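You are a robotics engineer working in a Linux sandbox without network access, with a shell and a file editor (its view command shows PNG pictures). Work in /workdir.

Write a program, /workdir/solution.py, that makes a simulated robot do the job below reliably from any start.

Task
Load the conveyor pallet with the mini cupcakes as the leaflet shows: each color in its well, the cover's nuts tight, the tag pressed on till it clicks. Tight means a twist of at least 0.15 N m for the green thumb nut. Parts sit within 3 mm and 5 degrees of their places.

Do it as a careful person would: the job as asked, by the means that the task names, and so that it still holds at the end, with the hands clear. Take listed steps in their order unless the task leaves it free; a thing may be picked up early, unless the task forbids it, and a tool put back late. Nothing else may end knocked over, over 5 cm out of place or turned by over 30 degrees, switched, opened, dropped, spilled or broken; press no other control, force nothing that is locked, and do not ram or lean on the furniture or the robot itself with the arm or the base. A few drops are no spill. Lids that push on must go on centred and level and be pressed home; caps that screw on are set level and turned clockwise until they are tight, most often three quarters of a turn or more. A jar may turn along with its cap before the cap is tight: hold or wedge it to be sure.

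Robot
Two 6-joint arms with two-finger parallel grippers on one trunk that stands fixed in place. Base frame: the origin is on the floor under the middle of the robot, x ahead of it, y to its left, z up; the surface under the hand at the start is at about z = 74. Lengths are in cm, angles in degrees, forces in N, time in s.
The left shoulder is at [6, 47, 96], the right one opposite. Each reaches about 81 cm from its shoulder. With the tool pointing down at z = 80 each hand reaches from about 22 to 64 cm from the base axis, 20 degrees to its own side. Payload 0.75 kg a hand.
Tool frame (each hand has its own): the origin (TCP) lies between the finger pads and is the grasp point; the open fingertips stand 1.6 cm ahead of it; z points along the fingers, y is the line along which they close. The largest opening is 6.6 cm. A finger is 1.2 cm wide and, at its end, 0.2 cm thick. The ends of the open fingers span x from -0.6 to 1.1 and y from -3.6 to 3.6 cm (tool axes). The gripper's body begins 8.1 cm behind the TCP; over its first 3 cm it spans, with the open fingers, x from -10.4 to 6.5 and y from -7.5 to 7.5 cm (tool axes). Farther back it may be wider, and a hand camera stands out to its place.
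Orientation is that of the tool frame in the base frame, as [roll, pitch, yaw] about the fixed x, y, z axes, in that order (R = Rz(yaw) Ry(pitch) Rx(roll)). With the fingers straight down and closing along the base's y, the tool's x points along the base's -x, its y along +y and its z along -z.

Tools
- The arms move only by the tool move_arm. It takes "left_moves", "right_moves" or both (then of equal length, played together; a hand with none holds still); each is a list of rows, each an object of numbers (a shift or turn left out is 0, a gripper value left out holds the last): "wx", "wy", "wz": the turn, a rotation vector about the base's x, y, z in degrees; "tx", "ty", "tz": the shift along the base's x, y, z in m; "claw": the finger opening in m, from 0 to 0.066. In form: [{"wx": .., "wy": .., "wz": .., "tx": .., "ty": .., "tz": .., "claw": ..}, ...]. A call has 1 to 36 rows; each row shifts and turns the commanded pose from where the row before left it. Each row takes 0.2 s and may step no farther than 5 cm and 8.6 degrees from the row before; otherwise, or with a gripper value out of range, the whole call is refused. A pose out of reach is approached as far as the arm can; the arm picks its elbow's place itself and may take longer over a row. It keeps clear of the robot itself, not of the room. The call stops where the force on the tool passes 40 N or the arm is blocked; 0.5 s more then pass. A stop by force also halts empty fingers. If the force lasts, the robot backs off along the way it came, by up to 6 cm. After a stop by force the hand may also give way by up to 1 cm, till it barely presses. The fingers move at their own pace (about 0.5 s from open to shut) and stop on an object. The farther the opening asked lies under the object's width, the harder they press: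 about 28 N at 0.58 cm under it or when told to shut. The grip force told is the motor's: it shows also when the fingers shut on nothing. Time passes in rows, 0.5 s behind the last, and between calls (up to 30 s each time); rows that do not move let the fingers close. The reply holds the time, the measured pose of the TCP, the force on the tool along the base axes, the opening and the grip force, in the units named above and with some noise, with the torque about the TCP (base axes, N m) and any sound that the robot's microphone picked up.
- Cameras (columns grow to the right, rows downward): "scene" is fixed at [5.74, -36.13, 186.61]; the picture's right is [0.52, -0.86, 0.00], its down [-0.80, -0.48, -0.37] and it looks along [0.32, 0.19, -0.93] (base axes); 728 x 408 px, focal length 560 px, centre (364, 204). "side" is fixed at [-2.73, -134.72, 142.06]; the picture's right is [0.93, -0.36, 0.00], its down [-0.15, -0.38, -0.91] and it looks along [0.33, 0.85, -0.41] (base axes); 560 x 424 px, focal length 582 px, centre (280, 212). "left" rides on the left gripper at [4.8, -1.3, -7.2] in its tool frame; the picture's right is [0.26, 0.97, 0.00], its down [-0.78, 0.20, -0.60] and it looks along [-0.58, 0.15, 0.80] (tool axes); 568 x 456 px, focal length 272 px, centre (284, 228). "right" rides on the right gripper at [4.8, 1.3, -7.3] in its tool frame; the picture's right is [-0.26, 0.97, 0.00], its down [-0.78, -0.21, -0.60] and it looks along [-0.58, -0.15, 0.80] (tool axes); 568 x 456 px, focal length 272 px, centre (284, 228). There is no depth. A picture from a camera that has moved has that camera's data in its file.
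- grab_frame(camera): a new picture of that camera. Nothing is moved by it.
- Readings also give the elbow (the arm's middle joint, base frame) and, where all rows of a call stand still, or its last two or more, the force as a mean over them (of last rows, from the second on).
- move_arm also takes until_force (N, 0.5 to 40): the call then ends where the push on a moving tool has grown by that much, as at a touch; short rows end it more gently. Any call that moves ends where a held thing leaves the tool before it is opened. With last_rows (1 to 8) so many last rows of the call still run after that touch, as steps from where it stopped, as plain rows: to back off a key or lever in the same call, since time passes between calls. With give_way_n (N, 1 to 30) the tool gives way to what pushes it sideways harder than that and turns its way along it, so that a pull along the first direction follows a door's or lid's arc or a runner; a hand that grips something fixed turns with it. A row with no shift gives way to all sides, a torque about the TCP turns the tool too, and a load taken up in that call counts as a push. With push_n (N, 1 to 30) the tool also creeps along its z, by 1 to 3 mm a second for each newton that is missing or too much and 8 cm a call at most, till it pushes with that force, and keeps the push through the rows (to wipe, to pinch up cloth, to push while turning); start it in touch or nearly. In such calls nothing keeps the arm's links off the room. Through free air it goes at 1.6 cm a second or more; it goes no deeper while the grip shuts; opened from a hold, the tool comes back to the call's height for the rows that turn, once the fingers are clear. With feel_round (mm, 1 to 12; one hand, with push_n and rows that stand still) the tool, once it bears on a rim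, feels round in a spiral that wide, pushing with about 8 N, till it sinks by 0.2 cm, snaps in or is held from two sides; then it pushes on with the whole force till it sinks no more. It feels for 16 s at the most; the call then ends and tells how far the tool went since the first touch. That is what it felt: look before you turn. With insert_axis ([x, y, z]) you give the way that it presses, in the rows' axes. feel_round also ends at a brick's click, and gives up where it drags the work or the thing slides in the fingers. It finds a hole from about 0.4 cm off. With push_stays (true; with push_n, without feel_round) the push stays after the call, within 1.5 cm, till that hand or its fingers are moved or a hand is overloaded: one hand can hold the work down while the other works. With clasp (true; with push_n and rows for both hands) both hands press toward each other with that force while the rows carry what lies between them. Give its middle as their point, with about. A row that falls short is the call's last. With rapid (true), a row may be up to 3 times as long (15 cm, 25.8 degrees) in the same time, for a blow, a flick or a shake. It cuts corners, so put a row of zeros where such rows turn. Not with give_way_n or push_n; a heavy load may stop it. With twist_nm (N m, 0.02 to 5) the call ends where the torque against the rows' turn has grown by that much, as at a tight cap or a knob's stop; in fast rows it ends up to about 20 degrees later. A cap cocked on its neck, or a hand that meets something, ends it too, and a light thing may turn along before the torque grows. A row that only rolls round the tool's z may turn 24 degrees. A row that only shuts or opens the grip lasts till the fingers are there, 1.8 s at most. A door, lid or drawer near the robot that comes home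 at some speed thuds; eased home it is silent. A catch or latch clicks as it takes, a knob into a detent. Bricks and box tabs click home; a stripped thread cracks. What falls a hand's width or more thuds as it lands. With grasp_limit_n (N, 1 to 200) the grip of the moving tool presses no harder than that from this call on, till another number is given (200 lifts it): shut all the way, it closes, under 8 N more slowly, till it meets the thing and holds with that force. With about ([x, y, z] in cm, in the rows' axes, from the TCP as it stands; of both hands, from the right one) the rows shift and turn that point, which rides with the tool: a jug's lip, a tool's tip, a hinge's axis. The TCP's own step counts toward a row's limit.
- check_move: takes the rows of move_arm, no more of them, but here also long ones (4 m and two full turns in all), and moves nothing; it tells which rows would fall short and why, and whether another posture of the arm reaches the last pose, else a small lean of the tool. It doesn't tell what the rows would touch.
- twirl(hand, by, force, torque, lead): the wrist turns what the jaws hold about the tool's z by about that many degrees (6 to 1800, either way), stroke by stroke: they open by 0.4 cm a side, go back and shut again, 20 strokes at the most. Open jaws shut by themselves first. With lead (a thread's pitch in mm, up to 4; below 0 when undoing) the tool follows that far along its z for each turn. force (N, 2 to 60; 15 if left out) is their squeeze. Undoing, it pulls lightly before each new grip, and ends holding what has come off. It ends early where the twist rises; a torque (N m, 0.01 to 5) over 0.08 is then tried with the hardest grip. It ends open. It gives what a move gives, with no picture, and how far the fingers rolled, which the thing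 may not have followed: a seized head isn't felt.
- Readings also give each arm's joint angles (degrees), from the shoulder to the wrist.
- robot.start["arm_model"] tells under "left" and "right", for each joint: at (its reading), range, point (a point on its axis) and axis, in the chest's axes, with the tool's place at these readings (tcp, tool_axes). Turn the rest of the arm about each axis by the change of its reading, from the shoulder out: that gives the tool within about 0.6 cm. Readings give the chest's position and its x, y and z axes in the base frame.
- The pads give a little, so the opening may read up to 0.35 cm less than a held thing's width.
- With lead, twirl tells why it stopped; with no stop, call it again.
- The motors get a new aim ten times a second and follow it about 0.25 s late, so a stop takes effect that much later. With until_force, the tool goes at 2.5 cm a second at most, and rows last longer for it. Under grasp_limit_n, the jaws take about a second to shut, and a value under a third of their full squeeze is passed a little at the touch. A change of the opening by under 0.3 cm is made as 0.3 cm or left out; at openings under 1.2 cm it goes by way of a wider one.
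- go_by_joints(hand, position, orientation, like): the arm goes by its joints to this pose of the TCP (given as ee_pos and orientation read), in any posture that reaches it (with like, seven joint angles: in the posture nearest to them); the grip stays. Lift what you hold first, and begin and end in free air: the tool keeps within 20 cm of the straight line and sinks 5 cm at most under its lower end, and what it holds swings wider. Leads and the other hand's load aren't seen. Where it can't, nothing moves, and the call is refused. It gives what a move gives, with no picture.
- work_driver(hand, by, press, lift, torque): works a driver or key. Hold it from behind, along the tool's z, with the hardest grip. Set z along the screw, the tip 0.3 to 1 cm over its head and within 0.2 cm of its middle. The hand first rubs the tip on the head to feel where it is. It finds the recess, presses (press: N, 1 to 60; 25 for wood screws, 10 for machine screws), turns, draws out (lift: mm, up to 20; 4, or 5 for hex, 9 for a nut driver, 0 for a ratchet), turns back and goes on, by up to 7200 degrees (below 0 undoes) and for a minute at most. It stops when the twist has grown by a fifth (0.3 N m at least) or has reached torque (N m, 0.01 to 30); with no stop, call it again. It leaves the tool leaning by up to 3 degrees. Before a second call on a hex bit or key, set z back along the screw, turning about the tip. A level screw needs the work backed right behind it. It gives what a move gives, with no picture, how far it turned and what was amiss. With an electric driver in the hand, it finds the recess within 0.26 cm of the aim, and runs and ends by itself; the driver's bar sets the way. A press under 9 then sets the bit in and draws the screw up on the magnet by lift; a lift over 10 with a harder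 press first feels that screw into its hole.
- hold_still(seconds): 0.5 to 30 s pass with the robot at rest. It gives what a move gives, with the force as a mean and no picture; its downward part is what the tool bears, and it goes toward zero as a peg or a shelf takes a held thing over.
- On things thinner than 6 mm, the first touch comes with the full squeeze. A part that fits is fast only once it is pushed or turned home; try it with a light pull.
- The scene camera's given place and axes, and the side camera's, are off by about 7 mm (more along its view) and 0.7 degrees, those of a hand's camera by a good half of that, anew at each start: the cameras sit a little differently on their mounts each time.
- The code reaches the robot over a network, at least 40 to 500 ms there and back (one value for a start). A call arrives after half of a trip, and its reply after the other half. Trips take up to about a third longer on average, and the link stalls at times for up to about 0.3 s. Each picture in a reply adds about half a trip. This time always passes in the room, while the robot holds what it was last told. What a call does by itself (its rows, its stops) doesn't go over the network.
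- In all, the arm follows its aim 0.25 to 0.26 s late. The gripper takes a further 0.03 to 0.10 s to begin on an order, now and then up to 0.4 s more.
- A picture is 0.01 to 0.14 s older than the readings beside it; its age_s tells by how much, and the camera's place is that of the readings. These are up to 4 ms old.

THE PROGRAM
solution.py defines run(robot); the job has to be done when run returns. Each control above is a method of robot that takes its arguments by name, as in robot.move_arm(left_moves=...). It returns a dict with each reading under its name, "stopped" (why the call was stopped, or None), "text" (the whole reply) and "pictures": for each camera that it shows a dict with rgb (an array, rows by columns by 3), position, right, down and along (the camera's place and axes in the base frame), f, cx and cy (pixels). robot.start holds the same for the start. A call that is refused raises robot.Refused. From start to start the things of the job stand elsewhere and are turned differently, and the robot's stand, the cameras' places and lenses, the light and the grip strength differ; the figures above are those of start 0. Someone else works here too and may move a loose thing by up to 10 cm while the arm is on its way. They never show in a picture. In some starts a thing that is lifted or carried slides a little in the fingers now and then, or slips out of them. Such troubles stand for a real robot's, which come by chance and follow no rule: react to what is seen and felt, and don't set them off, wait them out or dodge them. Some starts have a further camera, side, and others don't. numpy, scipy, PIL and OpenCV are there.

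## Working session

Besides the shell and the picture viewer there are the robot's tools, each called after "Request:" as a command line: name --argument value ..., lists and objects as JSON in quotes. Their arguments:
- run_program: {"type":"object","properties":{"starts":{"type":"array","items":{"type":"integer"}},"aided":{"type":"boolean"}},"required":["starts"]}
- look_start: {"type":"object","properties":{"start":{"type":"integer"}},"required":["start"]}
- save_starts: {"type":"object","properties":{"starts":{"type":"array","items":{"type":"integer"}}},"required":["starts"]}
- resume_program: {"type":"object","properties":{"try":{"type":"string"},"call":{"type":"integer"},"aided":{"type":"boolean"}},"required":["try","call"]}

Start 0 reads:
clock: 0.0
left_ee_pos: [33.17, 12.25, 100.83]
left_orientation: [179.0, -0.8, 179.8]
left_ft_force: [-0.1, 0.2, -0.2]
left_moment: [-0.01, 0.01, 0.01]
left_grip_width: 6.59
left_grasp_force: 0.0
left_joint angles: [52.0, 17.4, 0.0, 76.6, 0.0, 87.4, 51.7]
left_elbow: [15.0, 35.51, 122.9]
right_ee_pos: [44.51, -28.99, 97.9]
right_orientation: [-179.4, -1.1, -179.7]
right_ft_force: [-0.3, 0.6, -0.3]
right_moment: [-0.02, -0.09, -0.03]
right_grip_width: 6.59
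right_grasp_force: 0.1
right_joint angles: [25.1, 14.9, 0.0, 85.8, 0.0, 80.5, 24.8]
right_elbow: [18.19, -41.29, 123.49]
chest position: [0.02, 0.01, 96.02]
chest axes: [[1.0, -0.0002, 0.0], [0.0002, 1.0, 0.0], [0.0, 0.0, 1.0]]
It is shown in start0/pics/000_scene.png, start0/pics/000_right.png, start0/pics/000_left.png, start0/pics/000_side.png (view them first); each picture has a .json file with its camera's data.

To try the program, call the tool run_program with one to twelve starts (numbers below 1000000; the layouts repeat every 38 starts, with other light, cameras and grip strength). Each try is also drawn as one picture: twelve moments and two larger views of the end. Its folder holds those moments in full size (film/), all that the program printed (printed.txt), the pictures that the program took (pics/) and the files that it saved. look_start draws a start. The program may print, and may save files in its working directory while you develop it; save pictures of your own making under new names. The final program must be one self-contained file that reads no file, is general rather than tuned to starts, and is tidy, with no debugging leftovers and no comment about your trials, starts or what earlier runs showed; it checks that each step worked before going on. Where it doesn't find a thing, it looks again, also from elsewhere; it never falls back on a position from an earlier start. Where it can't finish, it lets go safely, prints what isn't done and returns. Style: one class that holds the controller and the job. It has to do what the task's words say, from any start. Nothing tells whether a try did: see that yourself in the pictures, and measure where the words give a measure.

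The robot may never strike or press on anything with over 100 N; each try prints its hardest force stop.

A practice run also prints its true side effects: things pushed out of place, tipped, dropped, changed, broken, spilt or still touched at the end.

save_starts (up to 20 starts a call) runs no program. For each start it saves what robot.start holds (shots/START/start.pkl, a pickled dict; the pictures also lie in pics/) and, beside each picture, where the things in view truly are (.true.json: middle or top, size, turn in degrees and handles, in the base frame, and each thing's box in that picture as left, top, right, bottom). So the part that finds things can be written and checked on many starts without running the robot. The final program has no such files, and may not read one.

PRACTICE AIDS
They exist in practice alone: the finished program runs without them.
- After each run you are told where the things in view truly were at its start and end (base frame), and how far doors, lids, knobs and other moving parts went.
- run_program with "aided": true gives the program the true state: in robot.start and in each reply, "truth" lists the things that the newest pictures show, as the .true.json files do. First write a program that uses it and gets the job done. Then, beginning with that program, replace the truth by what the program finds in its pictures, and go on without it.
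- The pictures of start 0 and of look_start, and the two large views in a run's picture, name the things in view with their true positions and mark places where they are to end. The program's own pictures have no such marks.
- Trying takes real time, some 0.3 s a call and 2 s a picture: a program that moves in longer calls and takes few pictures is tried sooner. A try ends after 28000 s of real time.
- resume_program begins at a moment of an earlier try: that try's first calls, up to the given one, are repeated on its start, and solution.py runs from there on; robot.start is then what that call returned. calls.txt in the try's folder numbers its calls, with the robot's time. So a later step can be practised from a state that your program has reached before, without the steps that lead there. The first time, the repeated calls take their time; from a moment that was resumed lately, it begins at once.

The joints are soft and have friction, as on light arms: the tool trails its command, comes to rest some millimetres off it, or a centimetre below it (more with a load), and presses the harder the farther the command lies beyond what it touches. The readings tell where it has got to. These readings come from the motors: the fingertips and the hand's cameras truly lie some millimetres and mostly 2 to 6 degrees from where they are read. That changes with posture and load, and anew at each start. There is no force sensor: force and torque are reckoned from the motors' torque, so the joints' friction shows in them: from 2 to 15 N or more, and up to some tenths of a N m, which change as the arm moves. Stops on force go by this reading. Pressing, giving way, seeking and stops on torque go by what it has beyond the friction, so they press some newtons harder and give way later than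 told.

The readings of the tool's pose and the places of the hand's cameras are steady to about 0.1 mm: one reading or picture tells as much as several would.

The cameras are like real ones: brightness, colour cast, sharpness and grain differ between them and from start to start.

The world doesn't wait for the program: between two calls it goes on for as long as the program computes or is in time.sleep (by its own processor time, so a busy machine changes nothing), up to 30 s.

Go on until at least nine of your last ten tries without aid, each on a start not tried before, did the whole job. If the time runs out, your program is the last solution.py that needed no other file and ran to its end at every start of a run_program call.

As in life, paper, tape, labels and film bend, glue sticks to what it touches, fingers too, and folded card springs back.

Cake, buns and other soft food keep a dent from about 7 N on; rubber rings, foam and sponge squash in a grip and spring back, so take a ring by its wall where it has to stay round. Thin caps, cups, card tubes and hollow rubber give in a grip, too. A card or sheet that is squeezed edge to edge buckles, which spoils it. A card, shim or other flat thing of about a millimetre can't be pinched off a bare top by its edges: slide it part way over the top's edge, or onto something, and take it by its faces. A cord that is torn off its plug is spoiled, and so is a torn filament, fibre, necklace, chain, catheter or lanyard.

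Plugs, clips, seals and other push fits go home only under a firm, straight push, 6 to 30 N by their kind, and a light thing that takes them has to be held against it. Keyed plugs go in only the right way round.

```bash
cd /workdir; ls -laR . | head -50; for f in start0/pics/*.json; do echo $f; cat $f; echo; done; nproc; free -g; python3 -V
```

```text
.:
total 16
drwxr-xr-x  4 agent agent 4096 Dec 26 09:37 .
drwxr-xr-x 22 root  root  4096 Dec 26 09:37 ..
drwxr-xr-x  2 agent agent 4096 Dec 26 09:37 pics
drwxr-xr-x  3 agent agent 4096 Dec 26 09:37 start0

./pics:
total 8
drwxr-xr-x 2 agent agent 4096 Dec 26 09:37 .
drwxr-xr-x 4 agent agent 4096 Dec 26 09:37 ..

./start0:
total 12
drwxr-xr-x 3 agent agent 4096 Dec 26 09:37 .
drwxr-xr-x 4 agent agent 4096 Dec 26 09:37 ..
drwxr-xr-x 2 agent agent 4096 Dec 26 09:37 pics

./start0/pics:
total 1384
drwxr-xr-x 2 agent agent   4096 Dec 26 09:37 .
drwxr-xr-x 3 agent agent   4096 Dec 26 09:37 ..
-rw-r--r-- 1 agent agent    194 Jan  1  1970 000_left.json
-rw-r--r-- 1 agent agent 339123 Jan  1  1970 000_left.png
-rw-r--r-- 1 agent agent    197 Jan  1  1970 000_right.json
-rw-r--r-- 1 agent agent 287342 Jan  1  1970 000_right.png
-rw-r--r-- 1 agent agent    195 Jan  1  1970 000_scene.json
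-rw-r--r-- 1 agent agent 432990 Jan  1  1970 000_scene.png
-rw-r--r-- 1 agent agent    197 Jan  1  1970 000_side.json
-rw-r--r-- 1 agent agent 327656 Jan  1  1970 000_side.png
start0/pics/000_left.json
{"position": [28.35, 10.84, 108.03], "right": [-0.2519, 0.9675, 0.0206], "down": [0.7844, 0.1916, 0.59], "along": [0.5669, 0.1647, -0.8072], "f": 272.2, "cx": 284.0, "cy": 228.0, "age_s": 0.032}
start0/pics/000_right.json
{"position": [39.72, -27.67, 105.22], "right": [0.2508, 0.968, -0.0146], "down": [0.7877, -0.1953, 0.5843], "along": [0.5627, -0.158, -0.8114], "f": 272.2, "cx": 284.0, "cy": 228.0, "age_s": 0.042}
start0/pics/000_scene.json
{"position": [5.74, -36.13, 186.61], "right": [0.5154, -0.857, 0.0], "down": [-0.7957, -0.4785, -0.3714], "along": [0.3183, 0.1914, -0.9285], "f": 560.5, "cx": 364.0, "cy": 204.0, "age_s": 0.018}
start0/pics/000_side.json
{"position": [-2.73, -134.72, 142.06], "right": [0.9343, -0.3565, 0.0], "down": [-0.1458, -0.3821, -0.9125], "along": [0.3253, 0.8526, -0.409], "f": 582.5, "cx": 280.0, "cy": 212.0, "age_s": 0.021}
2
               total        used        free      shared  buff/cache   available
Mem:               3           0           3           0           0           3
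Swap:              0           0           0
Python 3.13.15
```

View /workdir/start0/pics/000_scene.png

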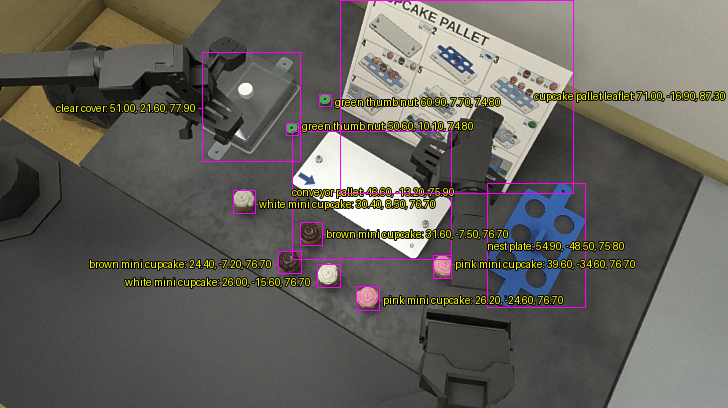

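View /workdir/start0/pics/000_right.png

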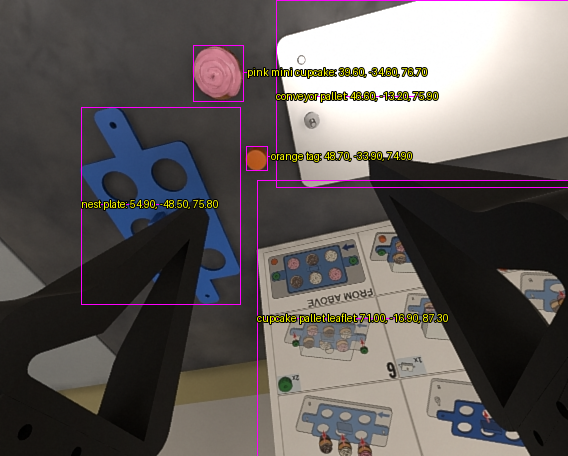

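View /workdir/start0/pics/000_left.png

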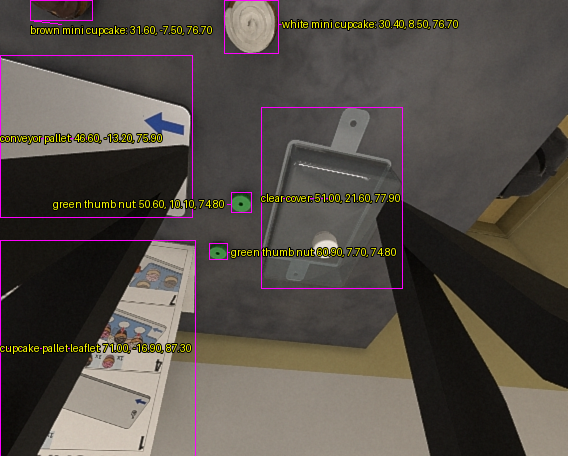

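View /workdir/start0/pics/000_side.png

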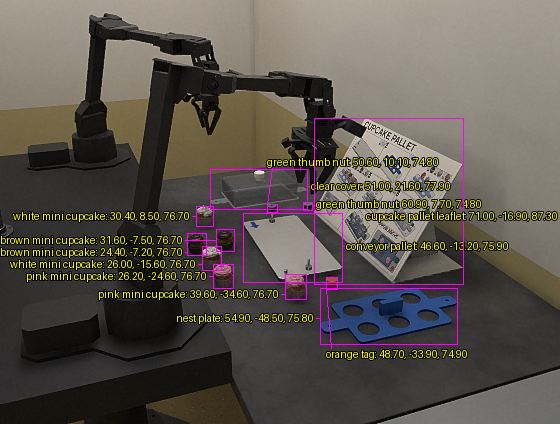

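Request:
save_starts --starts '[0,1,2,3,4,5,6,7,8,9,10,11,12,13,14,15,16,17,18,19]'

```text
shots/0: start.pkl, pics/000_scene.true.json, pics/000_right.true.json, pics/000_left.true.json, pics/000_side.true.json
shots/1: start.pkl, pics/000_scene.true.json, pics/000_right.true.json, pics/000_left.true.json, pics/000_side.true.json
shots/2: start.pkl, pics/000_scene.true.json, pics/000_right.true.json, pics/000_left.true.json, pics/000_side.true.json
shots/3: start.pkl, pics/000_scene.true.json, pics/000_right.true.json, pics/000_left.true.json, pics/000_side.true.json
shots/4: start.pkl, pics/000_scene.true.json, pics/000_right.true.json, pics/000_left.true.json, pics/000_side.true.json
shots/5: start.pkl, pics/000_scene.true.json, pics/000_right.true.json, pics/000_left.true.json, pics/000_side.true.json
shots/6: start.pkl, pics/000_scene.true.json, pics/000_right.true.json, pics/000_left.true.json, pics/000_side.true.json
shots/7: start.pkl, pics/000_scene.true.json, pics/000_right.true.json, pics/000_left.true.json, pics/000_side.true.json
shots/8: start.pkl, pics/000_scene.true.json, pics/000_right.true.json, pics/000_left.true.json, pics/000_side.true.json
shots/9: start.pkl, pics/000_scene.true.json, pics/000_right.true.json, pics/000_left.true.json, pics/000_side.true.json
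shots/10: start.pkl, pics/000_scene.true.json, pics/000_right.true.json, pics/000_left.true.json, pics/000_side.true.json
shots/11: start.pkl, pics/000_scene.true.json, pics/000_right.true.json, pics/000_left.true.json, pics/000_side.true.json
shots/12: start.pkl, pics/000_scene.true.json, pics/000_right.true.json, pics/000_left.true.json, pics/000_side.true.json
shots/13: start.pkl, pics/000_scene.true.json, pics/000_right.true.json, pics/000_left.true.json, pics/000_side.true.json
shots/14: start.pkl, pics/000_scene.true.json, pics/000_right.true.json, pics/000_left.true.json, pics/000_side.true.json
shots/15: start.pkl, pics/000_scene.true.json, pics/000_right.true.json, pics/000_left.true.json, pics/000_side.true.json
shots/16: start.pkl, pics/000_scene.true.json, pics/000_right.true.json, pics/000_left.true.json, pics/000_side.true.json
shots/17: start.pkl, pics/000_scene.true.json, pics/000_right.true.json, pics/000_left.true.json, pics/000_side.true.json
shots/18: start.pkl, pics/000_scene.true.json, pics/000_right.true.json, pics/000_left.true.json, pics/000_side.true.json
shots/19: start.pkl, pics/000_scene.true.json, pics/000_right.true.json, pics/000_left.true.json, pics/000_side.true.json
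```

Request:
save_starts --starts '[20,21,22,23,24,25,26,27,28,29,30,31,32,33,34,35,36,37]'

```text
shots/20: start.pkl, pics/000_scene.true.json, pics/000_right.true.json, pics/000_left.true.json, pics/000_side.true.json
shots/21: start.pkl, pics/000_scene.true.json, pics/000_right.true.json, pics/000_left.true.json, pics/000_side.true.json
shots/22: start.pkl, pics/000_scene.true.json, pics/000_right.true.json, pics/000_left.true.json, pics/000_side.true.json
shots/23: start.pkl, pics/000_scene.true.json, pics/000_right.true.json, pics/000_left.true.json, pics/000_side.true.json
shots/24: start.pkl, pics/000_scene.true.json, pics/000_right.true.json, pics/000_left.true.json, pics/000_side.true.json
shots/25: start.pkl, pics/000_scene.true.json, pics/000_right.true.json, pics/000_left.true.json, pics/000_side.true.json
shots/26: start.pkl, pics/000_scene.true.json, pics/000_right.true.json, pics/000_left.true.json, pics/000_side.true.json
shots/27: start.pkl, pics/000_scene.true.json, pics/000_right.true.json, pics/000_left.true.json, pics/000_side.true.json
shots/28: start.pkl, pics/000_scene.true.json, pics/000_right.true.json, pics/000_left.true.json, pics/000_side.true.json
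shots/29: start.pkl, pics/000_scene.true.json, pics/000_right.true.json, pics/000_left.true.json, pics/000_side.true.json
shots/30: start.pkl, pics/000_scene.true.json, pics/000_right.true.json, pics/000_left.true.json, pics/000_side.true.json
shots/31: start.pkl, pics/000_scene.true.json, pics/000_right.true.json, pics/000_left.true.json, pics/000_side.true.json
shots/32: start.pkl, pics/000_scene.true.json, pics/000_right.true.json, pics/000_left.true.json, pics/000_side.true.json
shots/33: start.pkl, pics/000_scene.true.json, pics/000_right.true.json, pics/000_left.true.json, pics/000_side.true.json
shots/34: start.pkl, pics/000_scene.true.json, pics/000_right.true.json, pics/000_left.true.json, pics/000_side.true.json
shots/35: start.pkl, pics/000_scene.true.json, pics/000_right.true.json, pics/000_left.true.json, pics/000_side.true.json
shots/36: start.pkl, pics/000_scene.true.json, pics/000_right.true.json, pics/000_left.true.json, pics/000_side.true.json
shots/37: start.pkl, pics/000_scene.true.json, pics/000_right.true.json, pics/000_left.true.json, pics/000_side.true.json
```

```bash
cd /workdir; ls -R shots/0; cat shots/0/pics/000_scene.true.json; echo; cat shots/0/pics/000_right.true.json; python3 -c "
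import pickle
s=pickle.load(open('shots/0/start.pkl','rb'))
for k,v in s.items():
    if k=='pictures':
        for c,p in v.items(): print(c,{a:(b if a!='rgb' else b.shape) for a,b in p.items()})
    else: print(k,repr(v))
"; pip list 2>/dev/null
```

```text
shots/0:
pics
start.pkl

shots/0/pics:
000_left.json
000_left.png
000_left.true.json
000_right.json
000_right.png
000_right.true.json
000_scene.json
000_scene.png
000_scene.true.json
000_side.json
000_side.png
000_side.true.json
{"time_s": 0.0, "things": [{"name": "conveyor pallet", "centre": [46.6, -13.2, 75.9], "size": [32.0, 15.6, 3.8], "yaw": -92.0, "tilt": 0, "foot_top_z": [74.0, 77.8], "box": [292, 131, 451, 259]}, {"name": "nest plate", "centre": [54.9, -48.5, 75.8], "size": [30.8, 14.0, 3.6], "yaw": -1.0, "tilt": 0, "foot_top_z": [74.0, 77.6], "box": [487, 183, 585, 307]}, {"name": "pink mini cupcake", "centre": [26.2, -24.6, 76.7], "size": [4.5, 4.5, 5.5], "yaw": 78.0, "tilt": 0, "foot_top_z": [74.0, 79.5], "box": [356, 286, 379, 310]}, {"name": "white mini cupcake", "centre": [30.4, 8.5, 76.7], "size": [4.5, 4.5, 5.5], "yaw": -110.0, "tilt": 0, "foot_top_z": [74.0, 79.5], "box": [233, 190, 255, 213]}, {"name": "brown mini cupcake", "centre": [31.6, -7.5, 76.7], "size": [4.5, 4.5, 5.5], "yaw": 3.0, "tilt": 0, "foot_top_z": [74.0, 79.5], "box": [300, 222, 322, 245]}, {"name": "white mini cupcake", "centre": [26.0, -15.6, 76.7], "size": [4.5, 4.5, 5.5], "yaw": -24.0, "tilt": 0, "foot_top_z": [74.0, 79.5], "box": [317, 264, 340, 287]}, {"name": "brown mini cupcake", "centre": [24.4, -7.2, 76.7], "size": [4.5, 4.5, 5.5], "yaw": 57.0, "tilt": 0, "foot_top_z": [74.0, 79.5], "box": [278, 251, 301, 273]}, {"name": "pink mini cupcake", "centre": [39.6, -34.6, 76.7], "size": [4.5, 4.5, 5.5], "yaw": 11.0, "tilt": 0,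 "foot_top_z": [74.0, 79.5], "box": [433, 255, 451, 278]}, {"name": "clear cover", "centre": [51.0, 21.6, 77.9], "size": [30.8, 14.0, 7.9], "yaw": -180.0, "tilt": 0, "foot_top_z": [74.0, 81.9], "box": [202, 52, 300, 161]}, {"name": "green thumb nut", "centre": [50.6, 10.1, 74.8], "size": [2.8, 2.6, 1.6], "yaw": -112.0, "tilt": 0, "foot_top_z": [74.0, 75.6], "box": [286, 123, 298, 135]}, {"name": "green thumb nut", "centre": [60.9, 7.7, 74.8], "size": [2.8, 2.6, 1.6], "yaw": 64.0, "tilt": 0, "foot_top_z": [74.0, 75.6], "box": [319, 94, 331, 106]}, {"name": "orange tag", "centre": [48.7, -33.9, 74.9], "size": [2.4, 2.4, 1.8], "yaw": 44.0, "tilt": 0, "foot_top_z": [74.0, 75.8]}, {"name": "cupcake pallet leaflet", "centre": [71.0, -16.9, 87.3], "size": [42.0, 19.3, 26.5], "yaw": -89.0, "tilt": 0, "foot_top_z": [74.0, 100.5], "box": [340, 0, 573, 193]}]}
{"time_s": 0.0, "things": [{"name": "conveyor pallet", "centre": [46.6, -13.2, 75.9], "size": [32.0, 15.6, 3.8], "yaw": -92.0, "tilt": 0, "foot_top_z": [74.0, 77.8], "box": [276, 0, 568, 187]}, {"name": "nest plate", "centre": [54.9, -48.5, 75.8], "size": [30.8, 14.0, 3.6], "yaw": -1.0, "tilt": 0, "foot_top_z": [74.0, 77.6], "box": [81, 107, 240, 304]}, {"name": "pink mini cupcake", "centre": [26.2, -24.6, 76.7], "size": [4.5, 4.5, 5.5], "yaw": 78.0, "tilt": 0, "foot_top_z": [74.0, 79.5]}, {"name": "white mini cupcake", "centre": [30.4, 8.5, 76.7], "size": [4.5, 4.5, 5.5], "yaw": -110.0, "tilt": 0, "foot_top_z": [74.0, 79.5]}, {"name": "brown mini cupcake", "centre": [31.6, -7.5, 76.7], "size": [4.5, 4.5, 5.5], "yaw": 3.0, "tilt": 0, "foot_top_z": [74.0, 79.5]}, {"name": "white mini cupcake", "centre": [26.0, -15.6, 76.7], "size": [4.5, 4.5, 5.5], "yaw": -24.0, "tilt": 0, "foot_top_z": [74.0, 79.5]}, {"name": "brown mini cupcake",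 "centre": [24.4, -7.2, 76.7], "size": [4.5, 4.5, 5.5], "yaw": 57.0, "tilt": 0, "foot_top_z": [74.0, 79.5]}, {"name": "pink mini cupcake", "centre": [39.6, -34.6, 76.7], "size": [4.5, 4.5, 5.5], "yaw": 11.0, "tilt": 0, "foot_top_z": [74.0, 79.5], "box": [193, 45, 243, 101]}, {"name": "clear cover", "centre": [51.0, 21.6, 77.9], "size": [30.8, 14.0, 7.9], "yaw": -180.0, "tilt": 0, "foot_top_z": [74.0, 81.9]}, {"name": "green thumb nut", "centre": [50.6, 10.1, 74.8], "size": [2.8, 2.6, 1.6], "yaw": -112.0, "tilt": 0, "foot_top_z": [74.0, 75.6]}, {"name": "green thumb nut", "centre": [60.9, 7.7, 74.8], "size": [2.8, 2.6, 1.6], "yaw": 64.0, "tilt": 0, "foot_top_z": [74.0, 75.6]}, {"name": "orange tag", "centre": [48.7, -33.9, 74.9], "size": [2.4, 2.4, 1.8], "yaw": 44.0, "tilt": 0, "foot_top_z": [74.0, 75.8], "box": [246, 146, 267, 170]}, {"name": "cupcake pallet leaflet", "centre": [71.0, -16.9, 87.3], "size": [42.0, 19.3, 26.5], "yaw": -89.0, "tilt": 0, "foot_top_z": [74.0, 100.5], "box": [257, 180, 568, 456]}]}stopped None
text 'clock: 0.0\nleft_ee_pos: [33.17, 12.25, 100.83]\nleft_orientation: [179.0, -0.8, 179.8]\nleft_ft_force: [-0.1, 0.2, -0.2]\nleft_moment: [-0.01, 0.01, 0.01]\nleft_grip_width: 6.59\nleft_grasp_force: 0.0\nleft_joint angles: [52.0, 17.4, 0.0, 76.6, 0.0, 87.4, 51.7]\nleft_elbow: [15.0, 35.51, 122.9]\nright_ee_pos: [44.51, -28.99, 97.9]\nright_orientation: [-179.4, -1.1, -179.7]\nright_ft_force: [-0.3, 0.6, -0.3]\nright_moment: [-0.02, -0.09, -0.03]\nright_grip_width: 6.59\nright_grasp_force: 0.1\nright_joint angles: [25.1, 14.9, 0.0, 85.8, 0.0, 80.5, 24.8]\nright_elbow: [18.19, -41.29, 123.49]\nchest position: [0.02, 0.01, 96.02]\nchest axes: [[1.0, -0.0002, 0.0], [0.0002, 1.0, 0.0], [0.0, 0.0, 1.0]]'
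clock 0.0
left_ee_pos [33.17, 12.25, 100.83]
left_orientation [179.0, -0.8, 179.8]
left_ft_force [-0.1, 0.2, -0.2]
left_moment [-0.01, 0.01, 0.01]
left_grip_width 6.59
left_grasp_force 0.0
left_joint angles [52.0, 17.4, 0.0, 76.6, 0.0, 87.4, 51.7]
left_elbow [15.0, 35.51, 122.9]
right_ee_pos [44.51, -28.99, 97.9]
right_orientation [-179.4, -1.1, -179.7]
right_ft_force [-0.3, 0.6, -0.3]
right_moment [-0.02, -0.09, -0.03]
right_grip_width 6.59
right_grasp_force 0.1
right_joint angles [25.1, 14.9, 0.0, 85.8, 0.0, 80.5, 24.8]
right_elbow [18.19, -41.29, 123.49]
chest position [0.02, 0.01, 96.02]
chest axes [[1.0, -0.0002, 0.0], [0.0002, 1.0, 0.0], [0.0, 0.0, 1.0]]
scene {'position': array([  5.74, -36.13, 186.61]), 'right': array([ 0.5154, -0.857 ,  0.    ]), 'down': array([-0.7957, -0.4785, -0.3714]), 'along': array([ 0.3183,  0.1914, -0.9285]), 'f': 560.5, 'cx': 364.0, 'cy': 204.0, 'age_s': 0.018, 'rgb': (408, 728, 3)}
right {'position': array([ 39.72, -27.67, 105.22]), 'right': array([ 0.2508,  0.968 , -0.0146]), 'down': array([ 0.7877, -0.1953,  0.5843]), 'along': array([ 0.5627, -0.158 , -0.8114]), 'f': 272.2, 'cx': 284.0, 'cy': 228.0, 'age_s': 0.042, 'rgb': (456, 568, 3)}
left {'position': array([ 28.35,  10.84, 108.03]), 'right': array([-0.2519,  0.9675,  0.0206]), 'down': array([0.7844, 0.1916, 0.59  ]), 'along': array([ 0.5669,  0.1647, -0.8072]), 'f': 272.2, 'cx': 284.0, 'cy': 228.0, 'age_s': 0.032, 'rgb': (456, 568, 3)}
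side {'position': array([  -2.73, -134.72,  142.06]), 'right': array([ 0.9343, -0.3565,  0.    ]), 'down': array([-0.1458, -0.3821, -0.9125]), 'along': array([ 0.3253,  0.8526, -0.409 ]), 'f': 582.5, 'cx': 280.0, 'cy': 212.0, 'age_s': 0.021, 'rgb': (424, 560, 3)}
arm_model {'left': {'at': [51.96, 17.38, 0.0, 76.57, 0.03, 87.38, 51.67], 'range': [[-175.0, 175.0], [-104.0, 70.0], [0.0, 0.0], [2.0, 178.0], [-175.0, 175.0], [-105.0, 126.0], [-175.0, 175.0]], 'point': [[6.0, 47.0, -4.8], [6.0, 47.0, 0.0], [6.0, 47.0, 0.0], [15.02, 35.47, 26.85], [27.32, 19.75, 25.48], [33.47, 11.9, 24.79], [33.31, 12.08, 14.32]], 'axis': [[0.0, 0.0, -1.0], [0.7876, 0.6162, 0.0], [0.0, 0.0, 0.0], [0.7876, 0.6162, 0.0], [-0.6148, 0.7857, 0.0688], [0.7875, 0.6163, -0.0005], [0.0147, -0.0179, 0.9997]], 'slides': [False, False, False, False, False, False, False], 'tcp': [33.18, 12.25, 4.82], 'tool_axes': [[-0.9999, 0.0041, 0.014], [0.0044, 0.9998, 0.0179], [-0.0139, 0.0179, -0.9997]]}, 'right': {'at': [25.13, 14.91, 0.0, 85.82, -0.04, 80.55, 24.8], 'range': [[-175.0, 175.0], [-104.0, 70.0], [0.0, 0.0], [2.0, 178.0], [-175.0, 175.0], [-105.0, 126.0], [-175.0, 175.0]], 'point': [[6.0, -47.0, -4.81], [6.0, -47.0, 0.0], [6.0, -47.0, 0.0], [18.2, -41.28, 27.46], [35.99, -32.93, 23.74], [44.88, -28.76, 21.87], [44.68, -28.87, 11.4]], 'axis': [[0.0, 0.0, 1.0], [-0.4247, 0.9053, 0.0], [0.0, 0.0, 0.0], [-0.4247, 0.9053, 0.0], [0.8895, 0.4173, -0.1861], [-0.4248, 0.9053, -0.0007], [-0.0198, -0.01, -0.9998]], 'slides': [False, False, False, False, False, False, False], 'tcp': [44.5, -28.96, 1.9], 'tool_axes': [[-0.9998, -0.005, 0.0191], [-0.0052, 0.9999, -0.0099], [-0.019, -0.01, -0.9998]]}}
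```

```bash
cd /workdir; python3 -c "
import numpy,scipy,cv2,PIL; print(numpy.__version__,scipy.__version__,cv2.__version__,PIL.__version__)
try:
  import matplotlib; print('mpl')
except Exception as e: print(e)
"; which gcc g++; python3 - <<'E'
import json,pickle
for s in range(38):
    t=json.load(open(f'shots/{s}/pics/000_scene.true.json'))['things']
    st=pickle.load(open(f'shots/{s}/start.pkl','rb'))
    print(s, st['left_ee_pos'],st['right_ee_pos'],st['chest position'], list(st['pictures']))
    for x in t:
        print('    ',x['name'],x['centre'],x['size'],x['yaw'])
    if s>3:break
E
mkdir -p v; python3 - <<'E'
from PIL import Image
for k in range(0,38,6):
    W=Image.new('RGB',(728*2,408*3))
    for i,s in enumerate(range(k,min(k+6,38))):
        W.paste(Image.open(f'/workdir/shots/{s}/pics/000_scene.png'),((i%2)*728,(i//2)*408))
    W.save(f'/workdir/v/sc{k}.png')
E
```

```text
2.3.5 1.16.1 4.12.0 12.3.0
No module named 'matplotlib'
0 [33.17, 12.25, 100.83] [44.51, -28.99, 97.9] [0.02, 0.01, 96.02] ['scene', 'right', 'left', 'side']
     conveyor pallet [46.6, -13.2, 75.9] [32.0, 15.6, 3.8] -92.0
     nest plate [54.9, -48.5, 75.8] [30.8, 14.0, 3.6] -1.0
     pink mini cupcake [26.2, -24.6, 76.7] [4.5, 4.5, 5.5] 78.0
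     white mini cupcake [30.4, 8.5, 76.7] [4.5, 4.5, 5.5] -110.0
     brown mini cupcake [31.6, -7.5, 76.7] [4.5, 4.5, 5.5] 3.0
     white mini cupcake [26.0, -15.6, 76.7] [4.5, 4.5, 5.5] -24.0
     brown mini cupcake [24.4, -7.2, 76.7] [4.5, 4.5, 5.5] 57.0
     pink mini cupcake [39.6, -34.6, 76.7] [4.5, 4.5, 5.5] 11.0
     clear cover [51.0, 21.6, 77.9] [30.8, 14.0, 7.9] -180.0
     green thumb nut [50.6, 10.1, 74.8] [2.8, 2.6, 1.6] -112.0
     green thumb nut [60.9, 7.7, 74.8] [2.8, 2.6, 1.6] 64.0
     orange tag [48.7, -33.9, 74.9] [2.4, 2.4, 1.8] 44.0
     cupcake pallet leaflet [71.0, -16.9, 87.3] [42.0, 19.3, 26.5] -89.0
1 [34.15, 9.06, 103.6] [37.08, -19.11, 99.48] [-0.0, 0.01, 95.99] ['scene', 'right', 'left', 'side']
     conveyor pallet [41.5, -13.5, 75.9] [32.0, 15.6, 3.8] -90.0
     nest plate [37.1, -53.9, 75.8] [30.8, 14.0, 3.6] 139.0
     pink mini cupcake [43.8, -34.4, 76.7] [4.5, 4.5, 5.5] 3.0
     white mini cupcake [23.6, 5.9, 76.7] [4.5, 4.5, 5.5] -92.0
     brown mini cupcake [23.7, -12.4, 76.7] [4.5, 4.5, 5.5] 24.0
     white mini cupcake [20.5, -23.0, 76.7] [4.5, 4.5, 5.5] -28.0
     brown mini cupcake [26.2, -2.0, 76.7] [4.5, 4.5, 5.5] -56.0
     pink mini cupcake [26.9, -33.3, 76.7] [4.5, 4.5, 5.5] 148.0
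     clear cover [34.2, 20.7, 77.9] [30.8, 14.0, 7.9] 170.0
     green thumb nut [31.8, 7.1, 74.8] [2.8, 2.6, 1.6] -109.0
     green thumb nut [19.6, -2.8, 74.8] [2.8, 2.6, 1.6] -149.0
     orange tag [53.2, -17.8, 74.9] [2.4, 2.4, 1.8] -21.0
     cupcake pallet leaflet [68.9, -6.8, 87.3] [42.0, 19.3, 26.5] -90.0
2 [42.98, 28.13, 98.08] [28.21, -6.03, 103.14] [-0.0, -0.01, 96.0] ['scene', 'right', 'left', 'side']
     conveyor pallet [53.8, -4.6, 75.9] [32.0, 15.6, 3.8] 79.0
     nest plate [50.2, -36.6, 75.8] [30.8, 14.0, 3.6] -178.0
     pink mini cupcake [32.2, -11.1, 76.7] [4.5, 4.5, 5.5] 75.0
     white mini cupcake [40.8, 22.3, 76.7] [4.5, 4.5, 5.5] -37.0
     brown mini cupcake [32.1, 4.9, 76.7] [4.5, 4.5, 5.5] -4.0
     white mini cupcake [34.1, -3.7, 76.7] [4.5, 4.5, 5.5] 67.0
     brown mini cupcake [49.3, 23.9, 76.7] [4.5, 4.5, 5.5] -72.0
     pink mini cupcake [30.3, -23.8, 76.7] [4.5, 4.5, 5.5] 174.0
     clear cover [52.7, 42.9, 77.9] [30.8, 14.0, 7.9] 150.0
     green thumb nut [62.7, 19.7, 74.8] [2.8, 2.6, 1.6] -22.0
     green thumb nut [51.5, 17.3, 74.8] [2.8, 2.6, 1.6] 36.0
     orange tag [43.4, -25.1, 74.9] [2.4, 2.4, 1.8] -126.0
3 [35.29, 22.44, 107.01] [28.65, -2.91, 107.12] [-0.01, -0.01, 96.0] ['scene', 'right', 'left', 'side']
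     conveyor pallet [53.1, 1.0, 75.9] [32.0, 15.6, 3.8] -86.0
     nest plate [51.1, -39.9, 75.8] [30.8, 14.0, 3.6] 2.0
     pink mini cupcake [31.1, -7.8, 76.7] [4.5, 4.5, 5.5] 57.0
     white mini cupcake [29.4, 11.7, 76.7] [4.5, 4.5, 5.5] -94.0
     brown mini cupcake [34.8, 3.0, 76.7] [4.5, 4.5, 5.5] 0.0
     white mini cupcake [29.7, 21.0, 76.7] [4.5, 4.5, 5.5] 90.0
     brown mini cupcake [37.2, 10.4, 76.7] [4.5, 4.5, 5.5] -27.0
     pink mini cupcake [49.0, -26.6, 76.7] [4.5, 4.5, 5.5] 93.0
     clear cover [46.8, 42.5, 77.9] [30.8, 14.0, 7.9] -108.0
     green thumb nut [35.4, 22.2, 74.8] [2.8, 2.6, 1.6] 122.0
     green thumb nut [52.2, 22.6, 74.8] [2.8, 2.6, 1.6] 93.0
     orange tag [61.0, -20.7, 74.9] [2.4, 2.4, 1.8] -154.0
4 [39.3, 43.1, 97.27] [28.52, 2.09, 94.63] [-0.01, 0.02, 96.0] ['scene', 'right', 'left', 'side']
     conveyor pallet [46.5, 6.5, 75.9] [32.0, 15.6, 3.8] -90.0
     nest plate [50.7, -28.5, 75.8] [30.8, 14.0, 3.6] 39.0
     pink mini cupcake [31.9, -9.1, 76.7] [4.5, 4.5, 5.5] 172.0
     white mini cupcake [29.2, 18.3, 76.7] [4.5, 4.5, 5.5] 8.0
     brown mini cupcake [33.6, 10.9, 76.7] [4.5, 4.5, 5.5] 110.0
     white mini cupcake [33.0, 3.4, 76.7] [4.5, 4.5, 5.5] 59.0
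     brown mini cupcake [41.7, 27.1, 76.7] [4.5, 4.5, 5.5] 124.0
     pink mini cupcake [25.0, -0.1, 76.7] [4.5, 4.5, 5.5] 155.0
     clear cover [40.5, 43.0, 77.9] [30.8, 14.0, 7.9] -6.0
     green thumb nut [55.0, 30.4, 74.8] [2.8, 2.6, 1.6] -115.0
     green thumb nut [48.1, 27.0, 74.8] [2.8, 2.6, 1.6] -92.0
     orange tag [64.9, -10.1, 74.9] [2.4, 2.4, 1.8] 2.0
     cupcake pallet leaflet [70.6, 17.4, 87.3] [42.0, 19.3, 26.5] -96.0which: no gcc in (/usr/local/sbin:/usr/local/bin:/usr/sbin:/usr/bin:/sbin:/bin)
which: no g++ in (/usr/local/sbin:/usr/local/bin:/usr/sbin:/usr/bin:/sbin:/bin)
```

View /workdir/v/sc0.png

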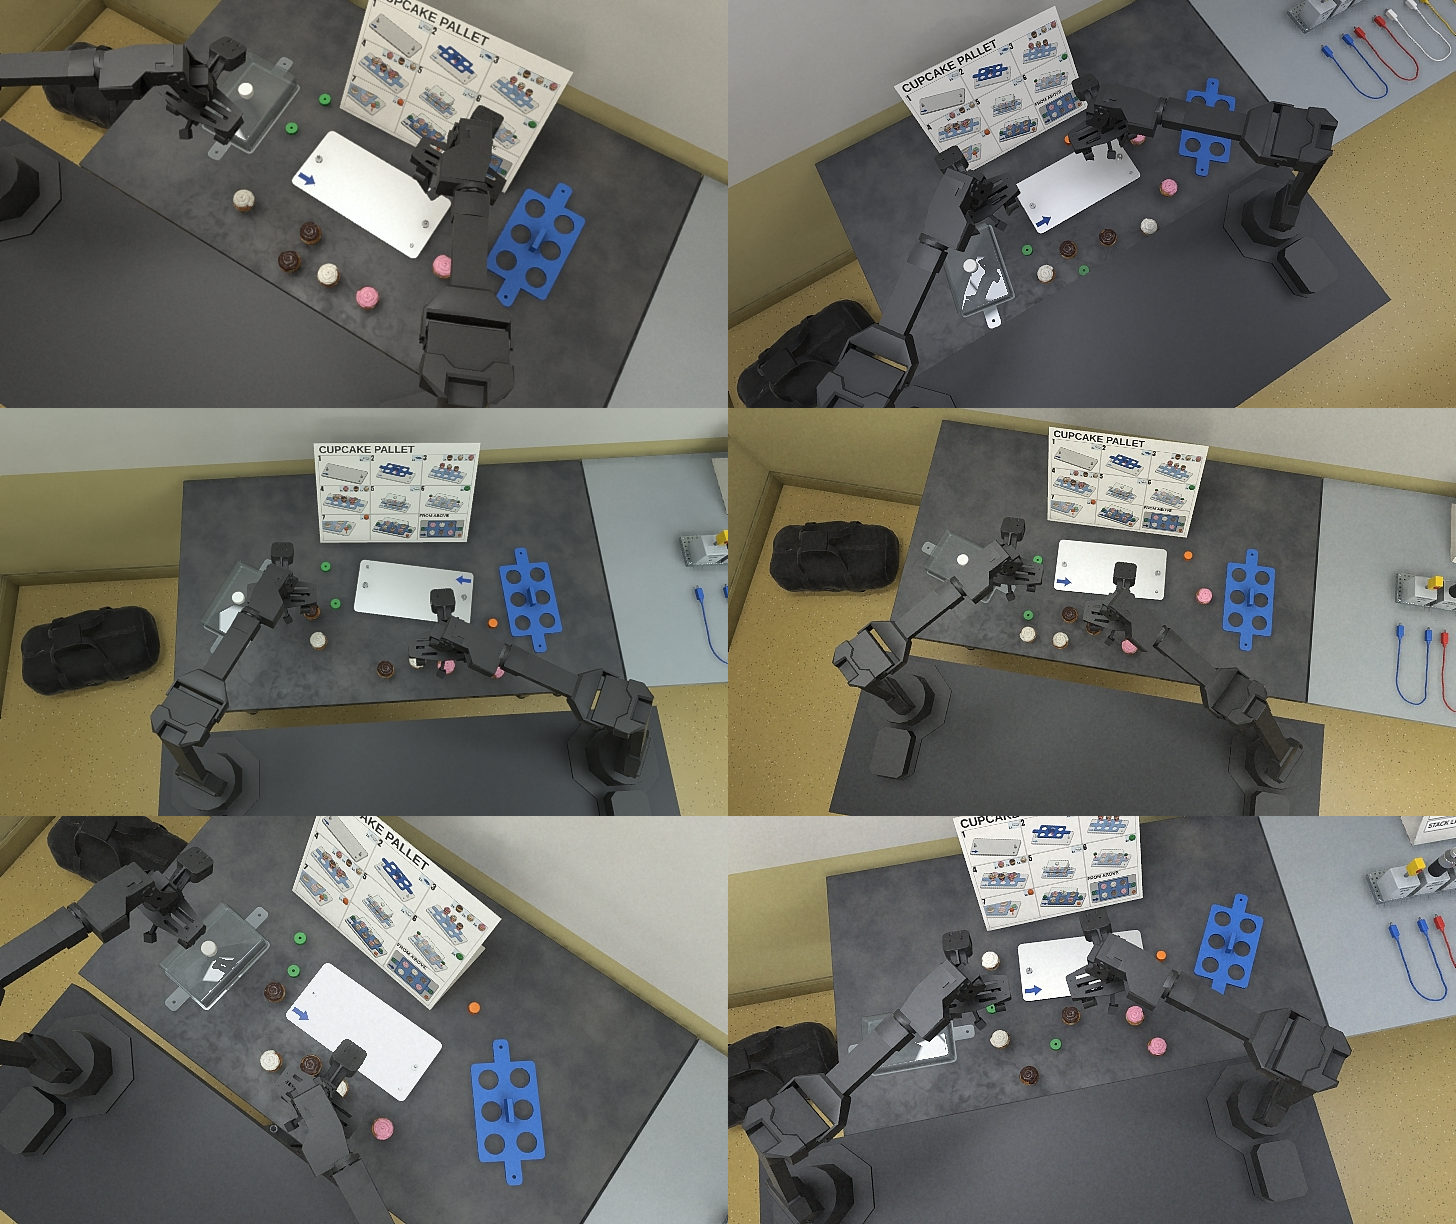

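```bash
cd /workdir; python3 - <<'E'
import json,pickle,glob
for s in range(38):
    d={}
    for c in ['scene','side','left','right']:
        try: t=json.load(open(f'shots/{s}/pics/000_{c}.true.json'))['things']
        except: continue
        if len(t)>len(d): d=t
    st=pickle.load(open(f'shots/{s}/start.pkl','rb'))
    def f(n): return ' '.join('(%.0f,%.0f%s)'%(x['centre'][0],x['centre'][1],(',%d'%x['yaw']) if n in('pallet','nest','cover','leaflet') else '') for x in d if n in x['name'] and not(n=='pallet' and 'leaf' in x['name']) and not (n=='cupcake' and 'leaf' in x['name']))
    print(s,len(d),'P',f('pallet'),'N',f('nest'),'C',f('cover'),'L',f('leaflet'),'nut',f('nut'),'tag',f('tag'),'cup',f('cupcake'), set(x['foot_top_z'][0] for x in d))
E
```

```text
0 13 P (47,-13,-92) N (55,-48,-1) C (51,22,-180) L (71,-17,-89) nut (51,10) (61,8) tag (49,-34) cup (26,-25) (30,8) (32,-8) (26,-16) (24,-7) (40,-35) {74.0}
1 13 P (42,-14,-90) N (37,-54,139) C (34,21,170) L (69,-7,-90) nut (32,7) (20,-3) tag (53,-18) cup (44,-34) (24,6) (24,-12) (20,-23) (26,-2) (27,-33) {74.0}
2 12 P (54,-5,79) N (50,-37,-178) C (53,43,150) L  nut (63,20) (52,17) tag (43,-25) cup (32,-11) (41,22) (32,5) (34,-4) (49,24) (30,-24) {74.0}
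3 12 P (53,1,-86) N (51,-40,2) C (47,42,-108) L  nut (35,22) (52,23) tag (61,-21) cup (31,-8) (29,12) (35,3) (30,21) (37,10) (49,-27) {74.0}
4 13 P (46,6,-90) N (51,-28,39) C (40,43,-6) L (71,17,-96) nut (55,30) (48,27) tag (65,-10) cup (32,-9) (29,18) (34,11) (33,3) (42,27) (25,-0) {74.0}
5 12 P (50,-17,-93) N (48,-55,151) C (39,28,89) L  nut (31,-6) (43,8) tag (48,-37) cup (34,-26) (55,6) (37,-11) (34,7) (24,1) (25,-30) {74.0}
6 12 P (54,-3,-99) N (46,-40,-93) C (55,38,-27) L  nut (58,20) (50,19) tag (60,-26) cup (30,-16) (33,19) (40,2) (39,-11) (31,10) (32,-32) {74.0}
7 13 P (42,-8,-91) N (41,-51,-68) C (43,33,14) L (70,-12,-87) nut (43,17) (54,9) tag (55,-9) cup (24,-6) (27,5) (27,-22) (25,-14) (36,14) (42,-29) {74.0}
8 12 P (51,-4,-94) N (49,-40,11) C (45,40,153) L  nut (45,23) (31,4) tag (62,-24) cup (54,-26) (29,16) (38,-4) (32,-14) (37,4) (37,-24) {74.0}
9 13 P (50,-8,-94) N (48,-44,13) C (39,34,157) L (73,-8,-97) nut (28,-14) (47,14) tag (42,-30) cup (27,-27) (31,13) (33,-5) (36,-12) (28,3) (27,-20) {74.0}
10 13 P (46,-8,-90) N (46,-45,177) C (43,31,96) L (71,-2,-102) nut (23,-11) (41,11) tag (39,-30) cup (32,-18) (24,7) (58,-31) (31,-8) (31,6) (24,-22) {74.0}
11 12 P (50,4,-88) N (39,-39,40) C (54,42,-22) L  nut (36,16) (47,26) tag (48,-20) cup (42,-18) (29,21) (37,3) (36,-6) (25,3) (28,-14) {74.0}
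12 12 P (52,-4,-89) N (49,-41,-174) C (62,28,0) L  nut (63,17) (50,17) tag (41,-8) cup (31,-23) (32,21) (39,-1) (31,-3) (34,7) (46,-25) {74.0}
13 13 P (54,-13,-85) N (54,-50,-8) C (54,24,2) L (78,-18,-83) nut (36,-19) (44,9) tag (44,-37) cup (40,-25) (35,11) (35,-11) (55,8) (35,-2) (30,-27) {74.0}
14 12 P (54,-12,-91) N (47,-45,172) C (43,31,48) L  nut (51,10) (60,9) tag (47,-32) cup (41,-21) (29,4) (33,-12) (41,-8) (30,-5) (39,-31) {74.0}
15 12 P (50,-8,-92) N (47,-43,-2) C (42,32,106) L  nut (51,12) (63,-5) tag (62,-16) cup (30,-20) (34,11) (30,-5) (36,-12) (33,2) (42,-31) {74.0}
16 12 P (53,-8,-91) N (64,-36,-8) C (40,38,-91) L  nut (65,15) (64,27) tag (42,0) cup (39,-17) (32,11) (35,1) (37,-7) (52,16) (31,-15) {74.0}
17 13 P (48,-14,-89) N (37,-50,-1) C (40,21,-1) L (70,-5,-90) nut (40,8) (56,10) tag (30,-32) cup (29,-25) (32,6) (31,-10) (28,-18) (31,-3) (43,-37) {74.0}
18 12 P (52,-13,-93) N (47,-50,-16) C (57,24,-7) L  nut (42,7) (36,-1) tag (57,-32) cup (46,-34) (35,13) (33,-15) (31,-22) (30,-2) (33,-31) {74.0}
19 13 P (48,-3,-83) N (48,-43,161) C (40,33,-2) L (74,-1,-84) nut (25,1) (52,18) tag (51,-26) cup (30,-16) (43,19) (34,-26) (27,-8) (32,5) (41,-27) {74.0}
20 12 P (46,-8,-90) N (39,-51,51) C (52,32,-19) L  nut (58,-1) (60,10) tag (33,-22) cup (58,-30) (43,14) (32,1) (30,-12) (27,12) (26,-22) {74.0}
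21 12 P (50,1,-95) N (44,-41,-86) C (44,42,4) L  nut (45,24) (48,29) tag (37,-13) cup (24,3) (33,27) (33,5) (25,-4) (33,18) (57,-23) {74.0}
22 12 P (53,-4,-96) N (45,-41,-23) C (57,32,12) L  nut (42,17) (55,16) tag (33,-20) cup (30,-14) (34,16) (33,1) (38,-9) (37,8) (39,-17) {74.0}
23 12 P (52,-8,-90) N (41,-50,-116) C (47,26,-4) L  nut (42,12) (63,12) tag (32,-21) cup (45,-29) (36,12) (34,-11) (38,-26) (33,4) (30,-27) {74.0}
24 13 P (46,-4,-90) N (39,-43,-29) C (38,38,-54) L (70,-10,-90) nut (53,16) (41,16) tag (48,-25) cup (41,-25) (31,17) (32,0) (33,-14) (24,-5) (31,-24) {74.0}
25 12 P (50,-1,-93) N (43,-46,-42) C (43,38,-43) L  nut (25,-1) (51,19) tag (44,-23) cup (37,-15) (36,15) (35,1) (35,-7) (27,12) (30,-15) {74.0}
26 12 P (46,-8,-90) N (47,-50,-30) C (51,25,1) L  nut (48,14) (58,2) tag (60,-26) cup (45,-30) (24,2) (24,-21) (31,-12) (32,0) (34,-27) {74.0}
27 12 P (52,2,-90) N (45,-40,26) C (39,42,-101) L  nut (64,15) (59,22) tag (64,7) cup (35,-10) (31,17) (38,17) (32,5) (58,29) (39,-21) {74.0}
28 12 P (49,-12,-85) N (51,-60,-3) C (47,24,8) L  nut (44,10) (55,11) tag (47,-41) cup (25,-20) (34,9) (34,-16) (55,-41) (34,-6) (33,-40) {74.0}
29 12 P (46,-10,-89) N (51,-50,175) C (46,20,10) L  nut (24,-6) (61,1) tag (23,-12) cup (40,-34) (34,6) (32,-10) (33,-19) (30,-2) (32,-34) {74.0}
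30 12 P (52,-10,-91) N (40,-49,-103) C (48,31,-160) L  nut (36,13) (59,15) tag (64,-13) cup (38,-19) (31,3) (39,-4) (31,-9) (38,-13) (31,-23) {74.0}
31 12 P (55,-19,-90) N (52,-52,-2) C (54,26,6) L  nut (29,-4) (60,1) tag (42,-26) cup (30,-29) (56,7) (40,-5) (32,-10) (44,9) (43,-39) {74.0}
32 12 P (54,-7,-91) N (53,-46,7) C (46,27,-7) L  nut (34,-4) (40,-3) tag (62,-31) cup (35,-21) (39,10) (41,-11) (31,12) (32,3) (45,-30) {74.0}
33 12 P (57,-5,-88) N (47,-38,1) C (65,36,14) L  nut (51,17) (69,20) tag (63,-27) cup (40,-16) (40,16) (39,-2) (36,-9) (42,5) (45,-27) {74.0}
34 12 P (60,-3,-88) N (51,-45,-165) C (60,37,170) L  nut (64,18) (49,16) tag (33,1) cup (43,-15) (41,23) (43,0) (40,-8) (40,10) (40,-22) {74.0}
35 13 P (56,-14,-90) N (55,-56,17) C (48,23,-1) L (83,-17,-90) nut (44,-23) (34,-1) tag (64,-34) cup (37,-35) (47,9) (40,-10) (35,-20) (41,-2) (54,-39) {74.0}
36 13 P (46,6,-90) N (46,-32,-22) C (44,40,-8) L (74,12,-90) nut (58,6) (59,26) tag (26,-16) cup (32,-6) (35,26) (28,9) (27,2) (32,18) (35,-15) {74.0}
37 13 P (46,-14,-90) N (43,-52,-5) C (50,22,4) L (73,-24,-92) nut (48,8) (43,8) tag (60,-19) cup (26,-29) (30,6) (30,-10) (29,-18) (31,-1) (36,-34) {74.0}
```

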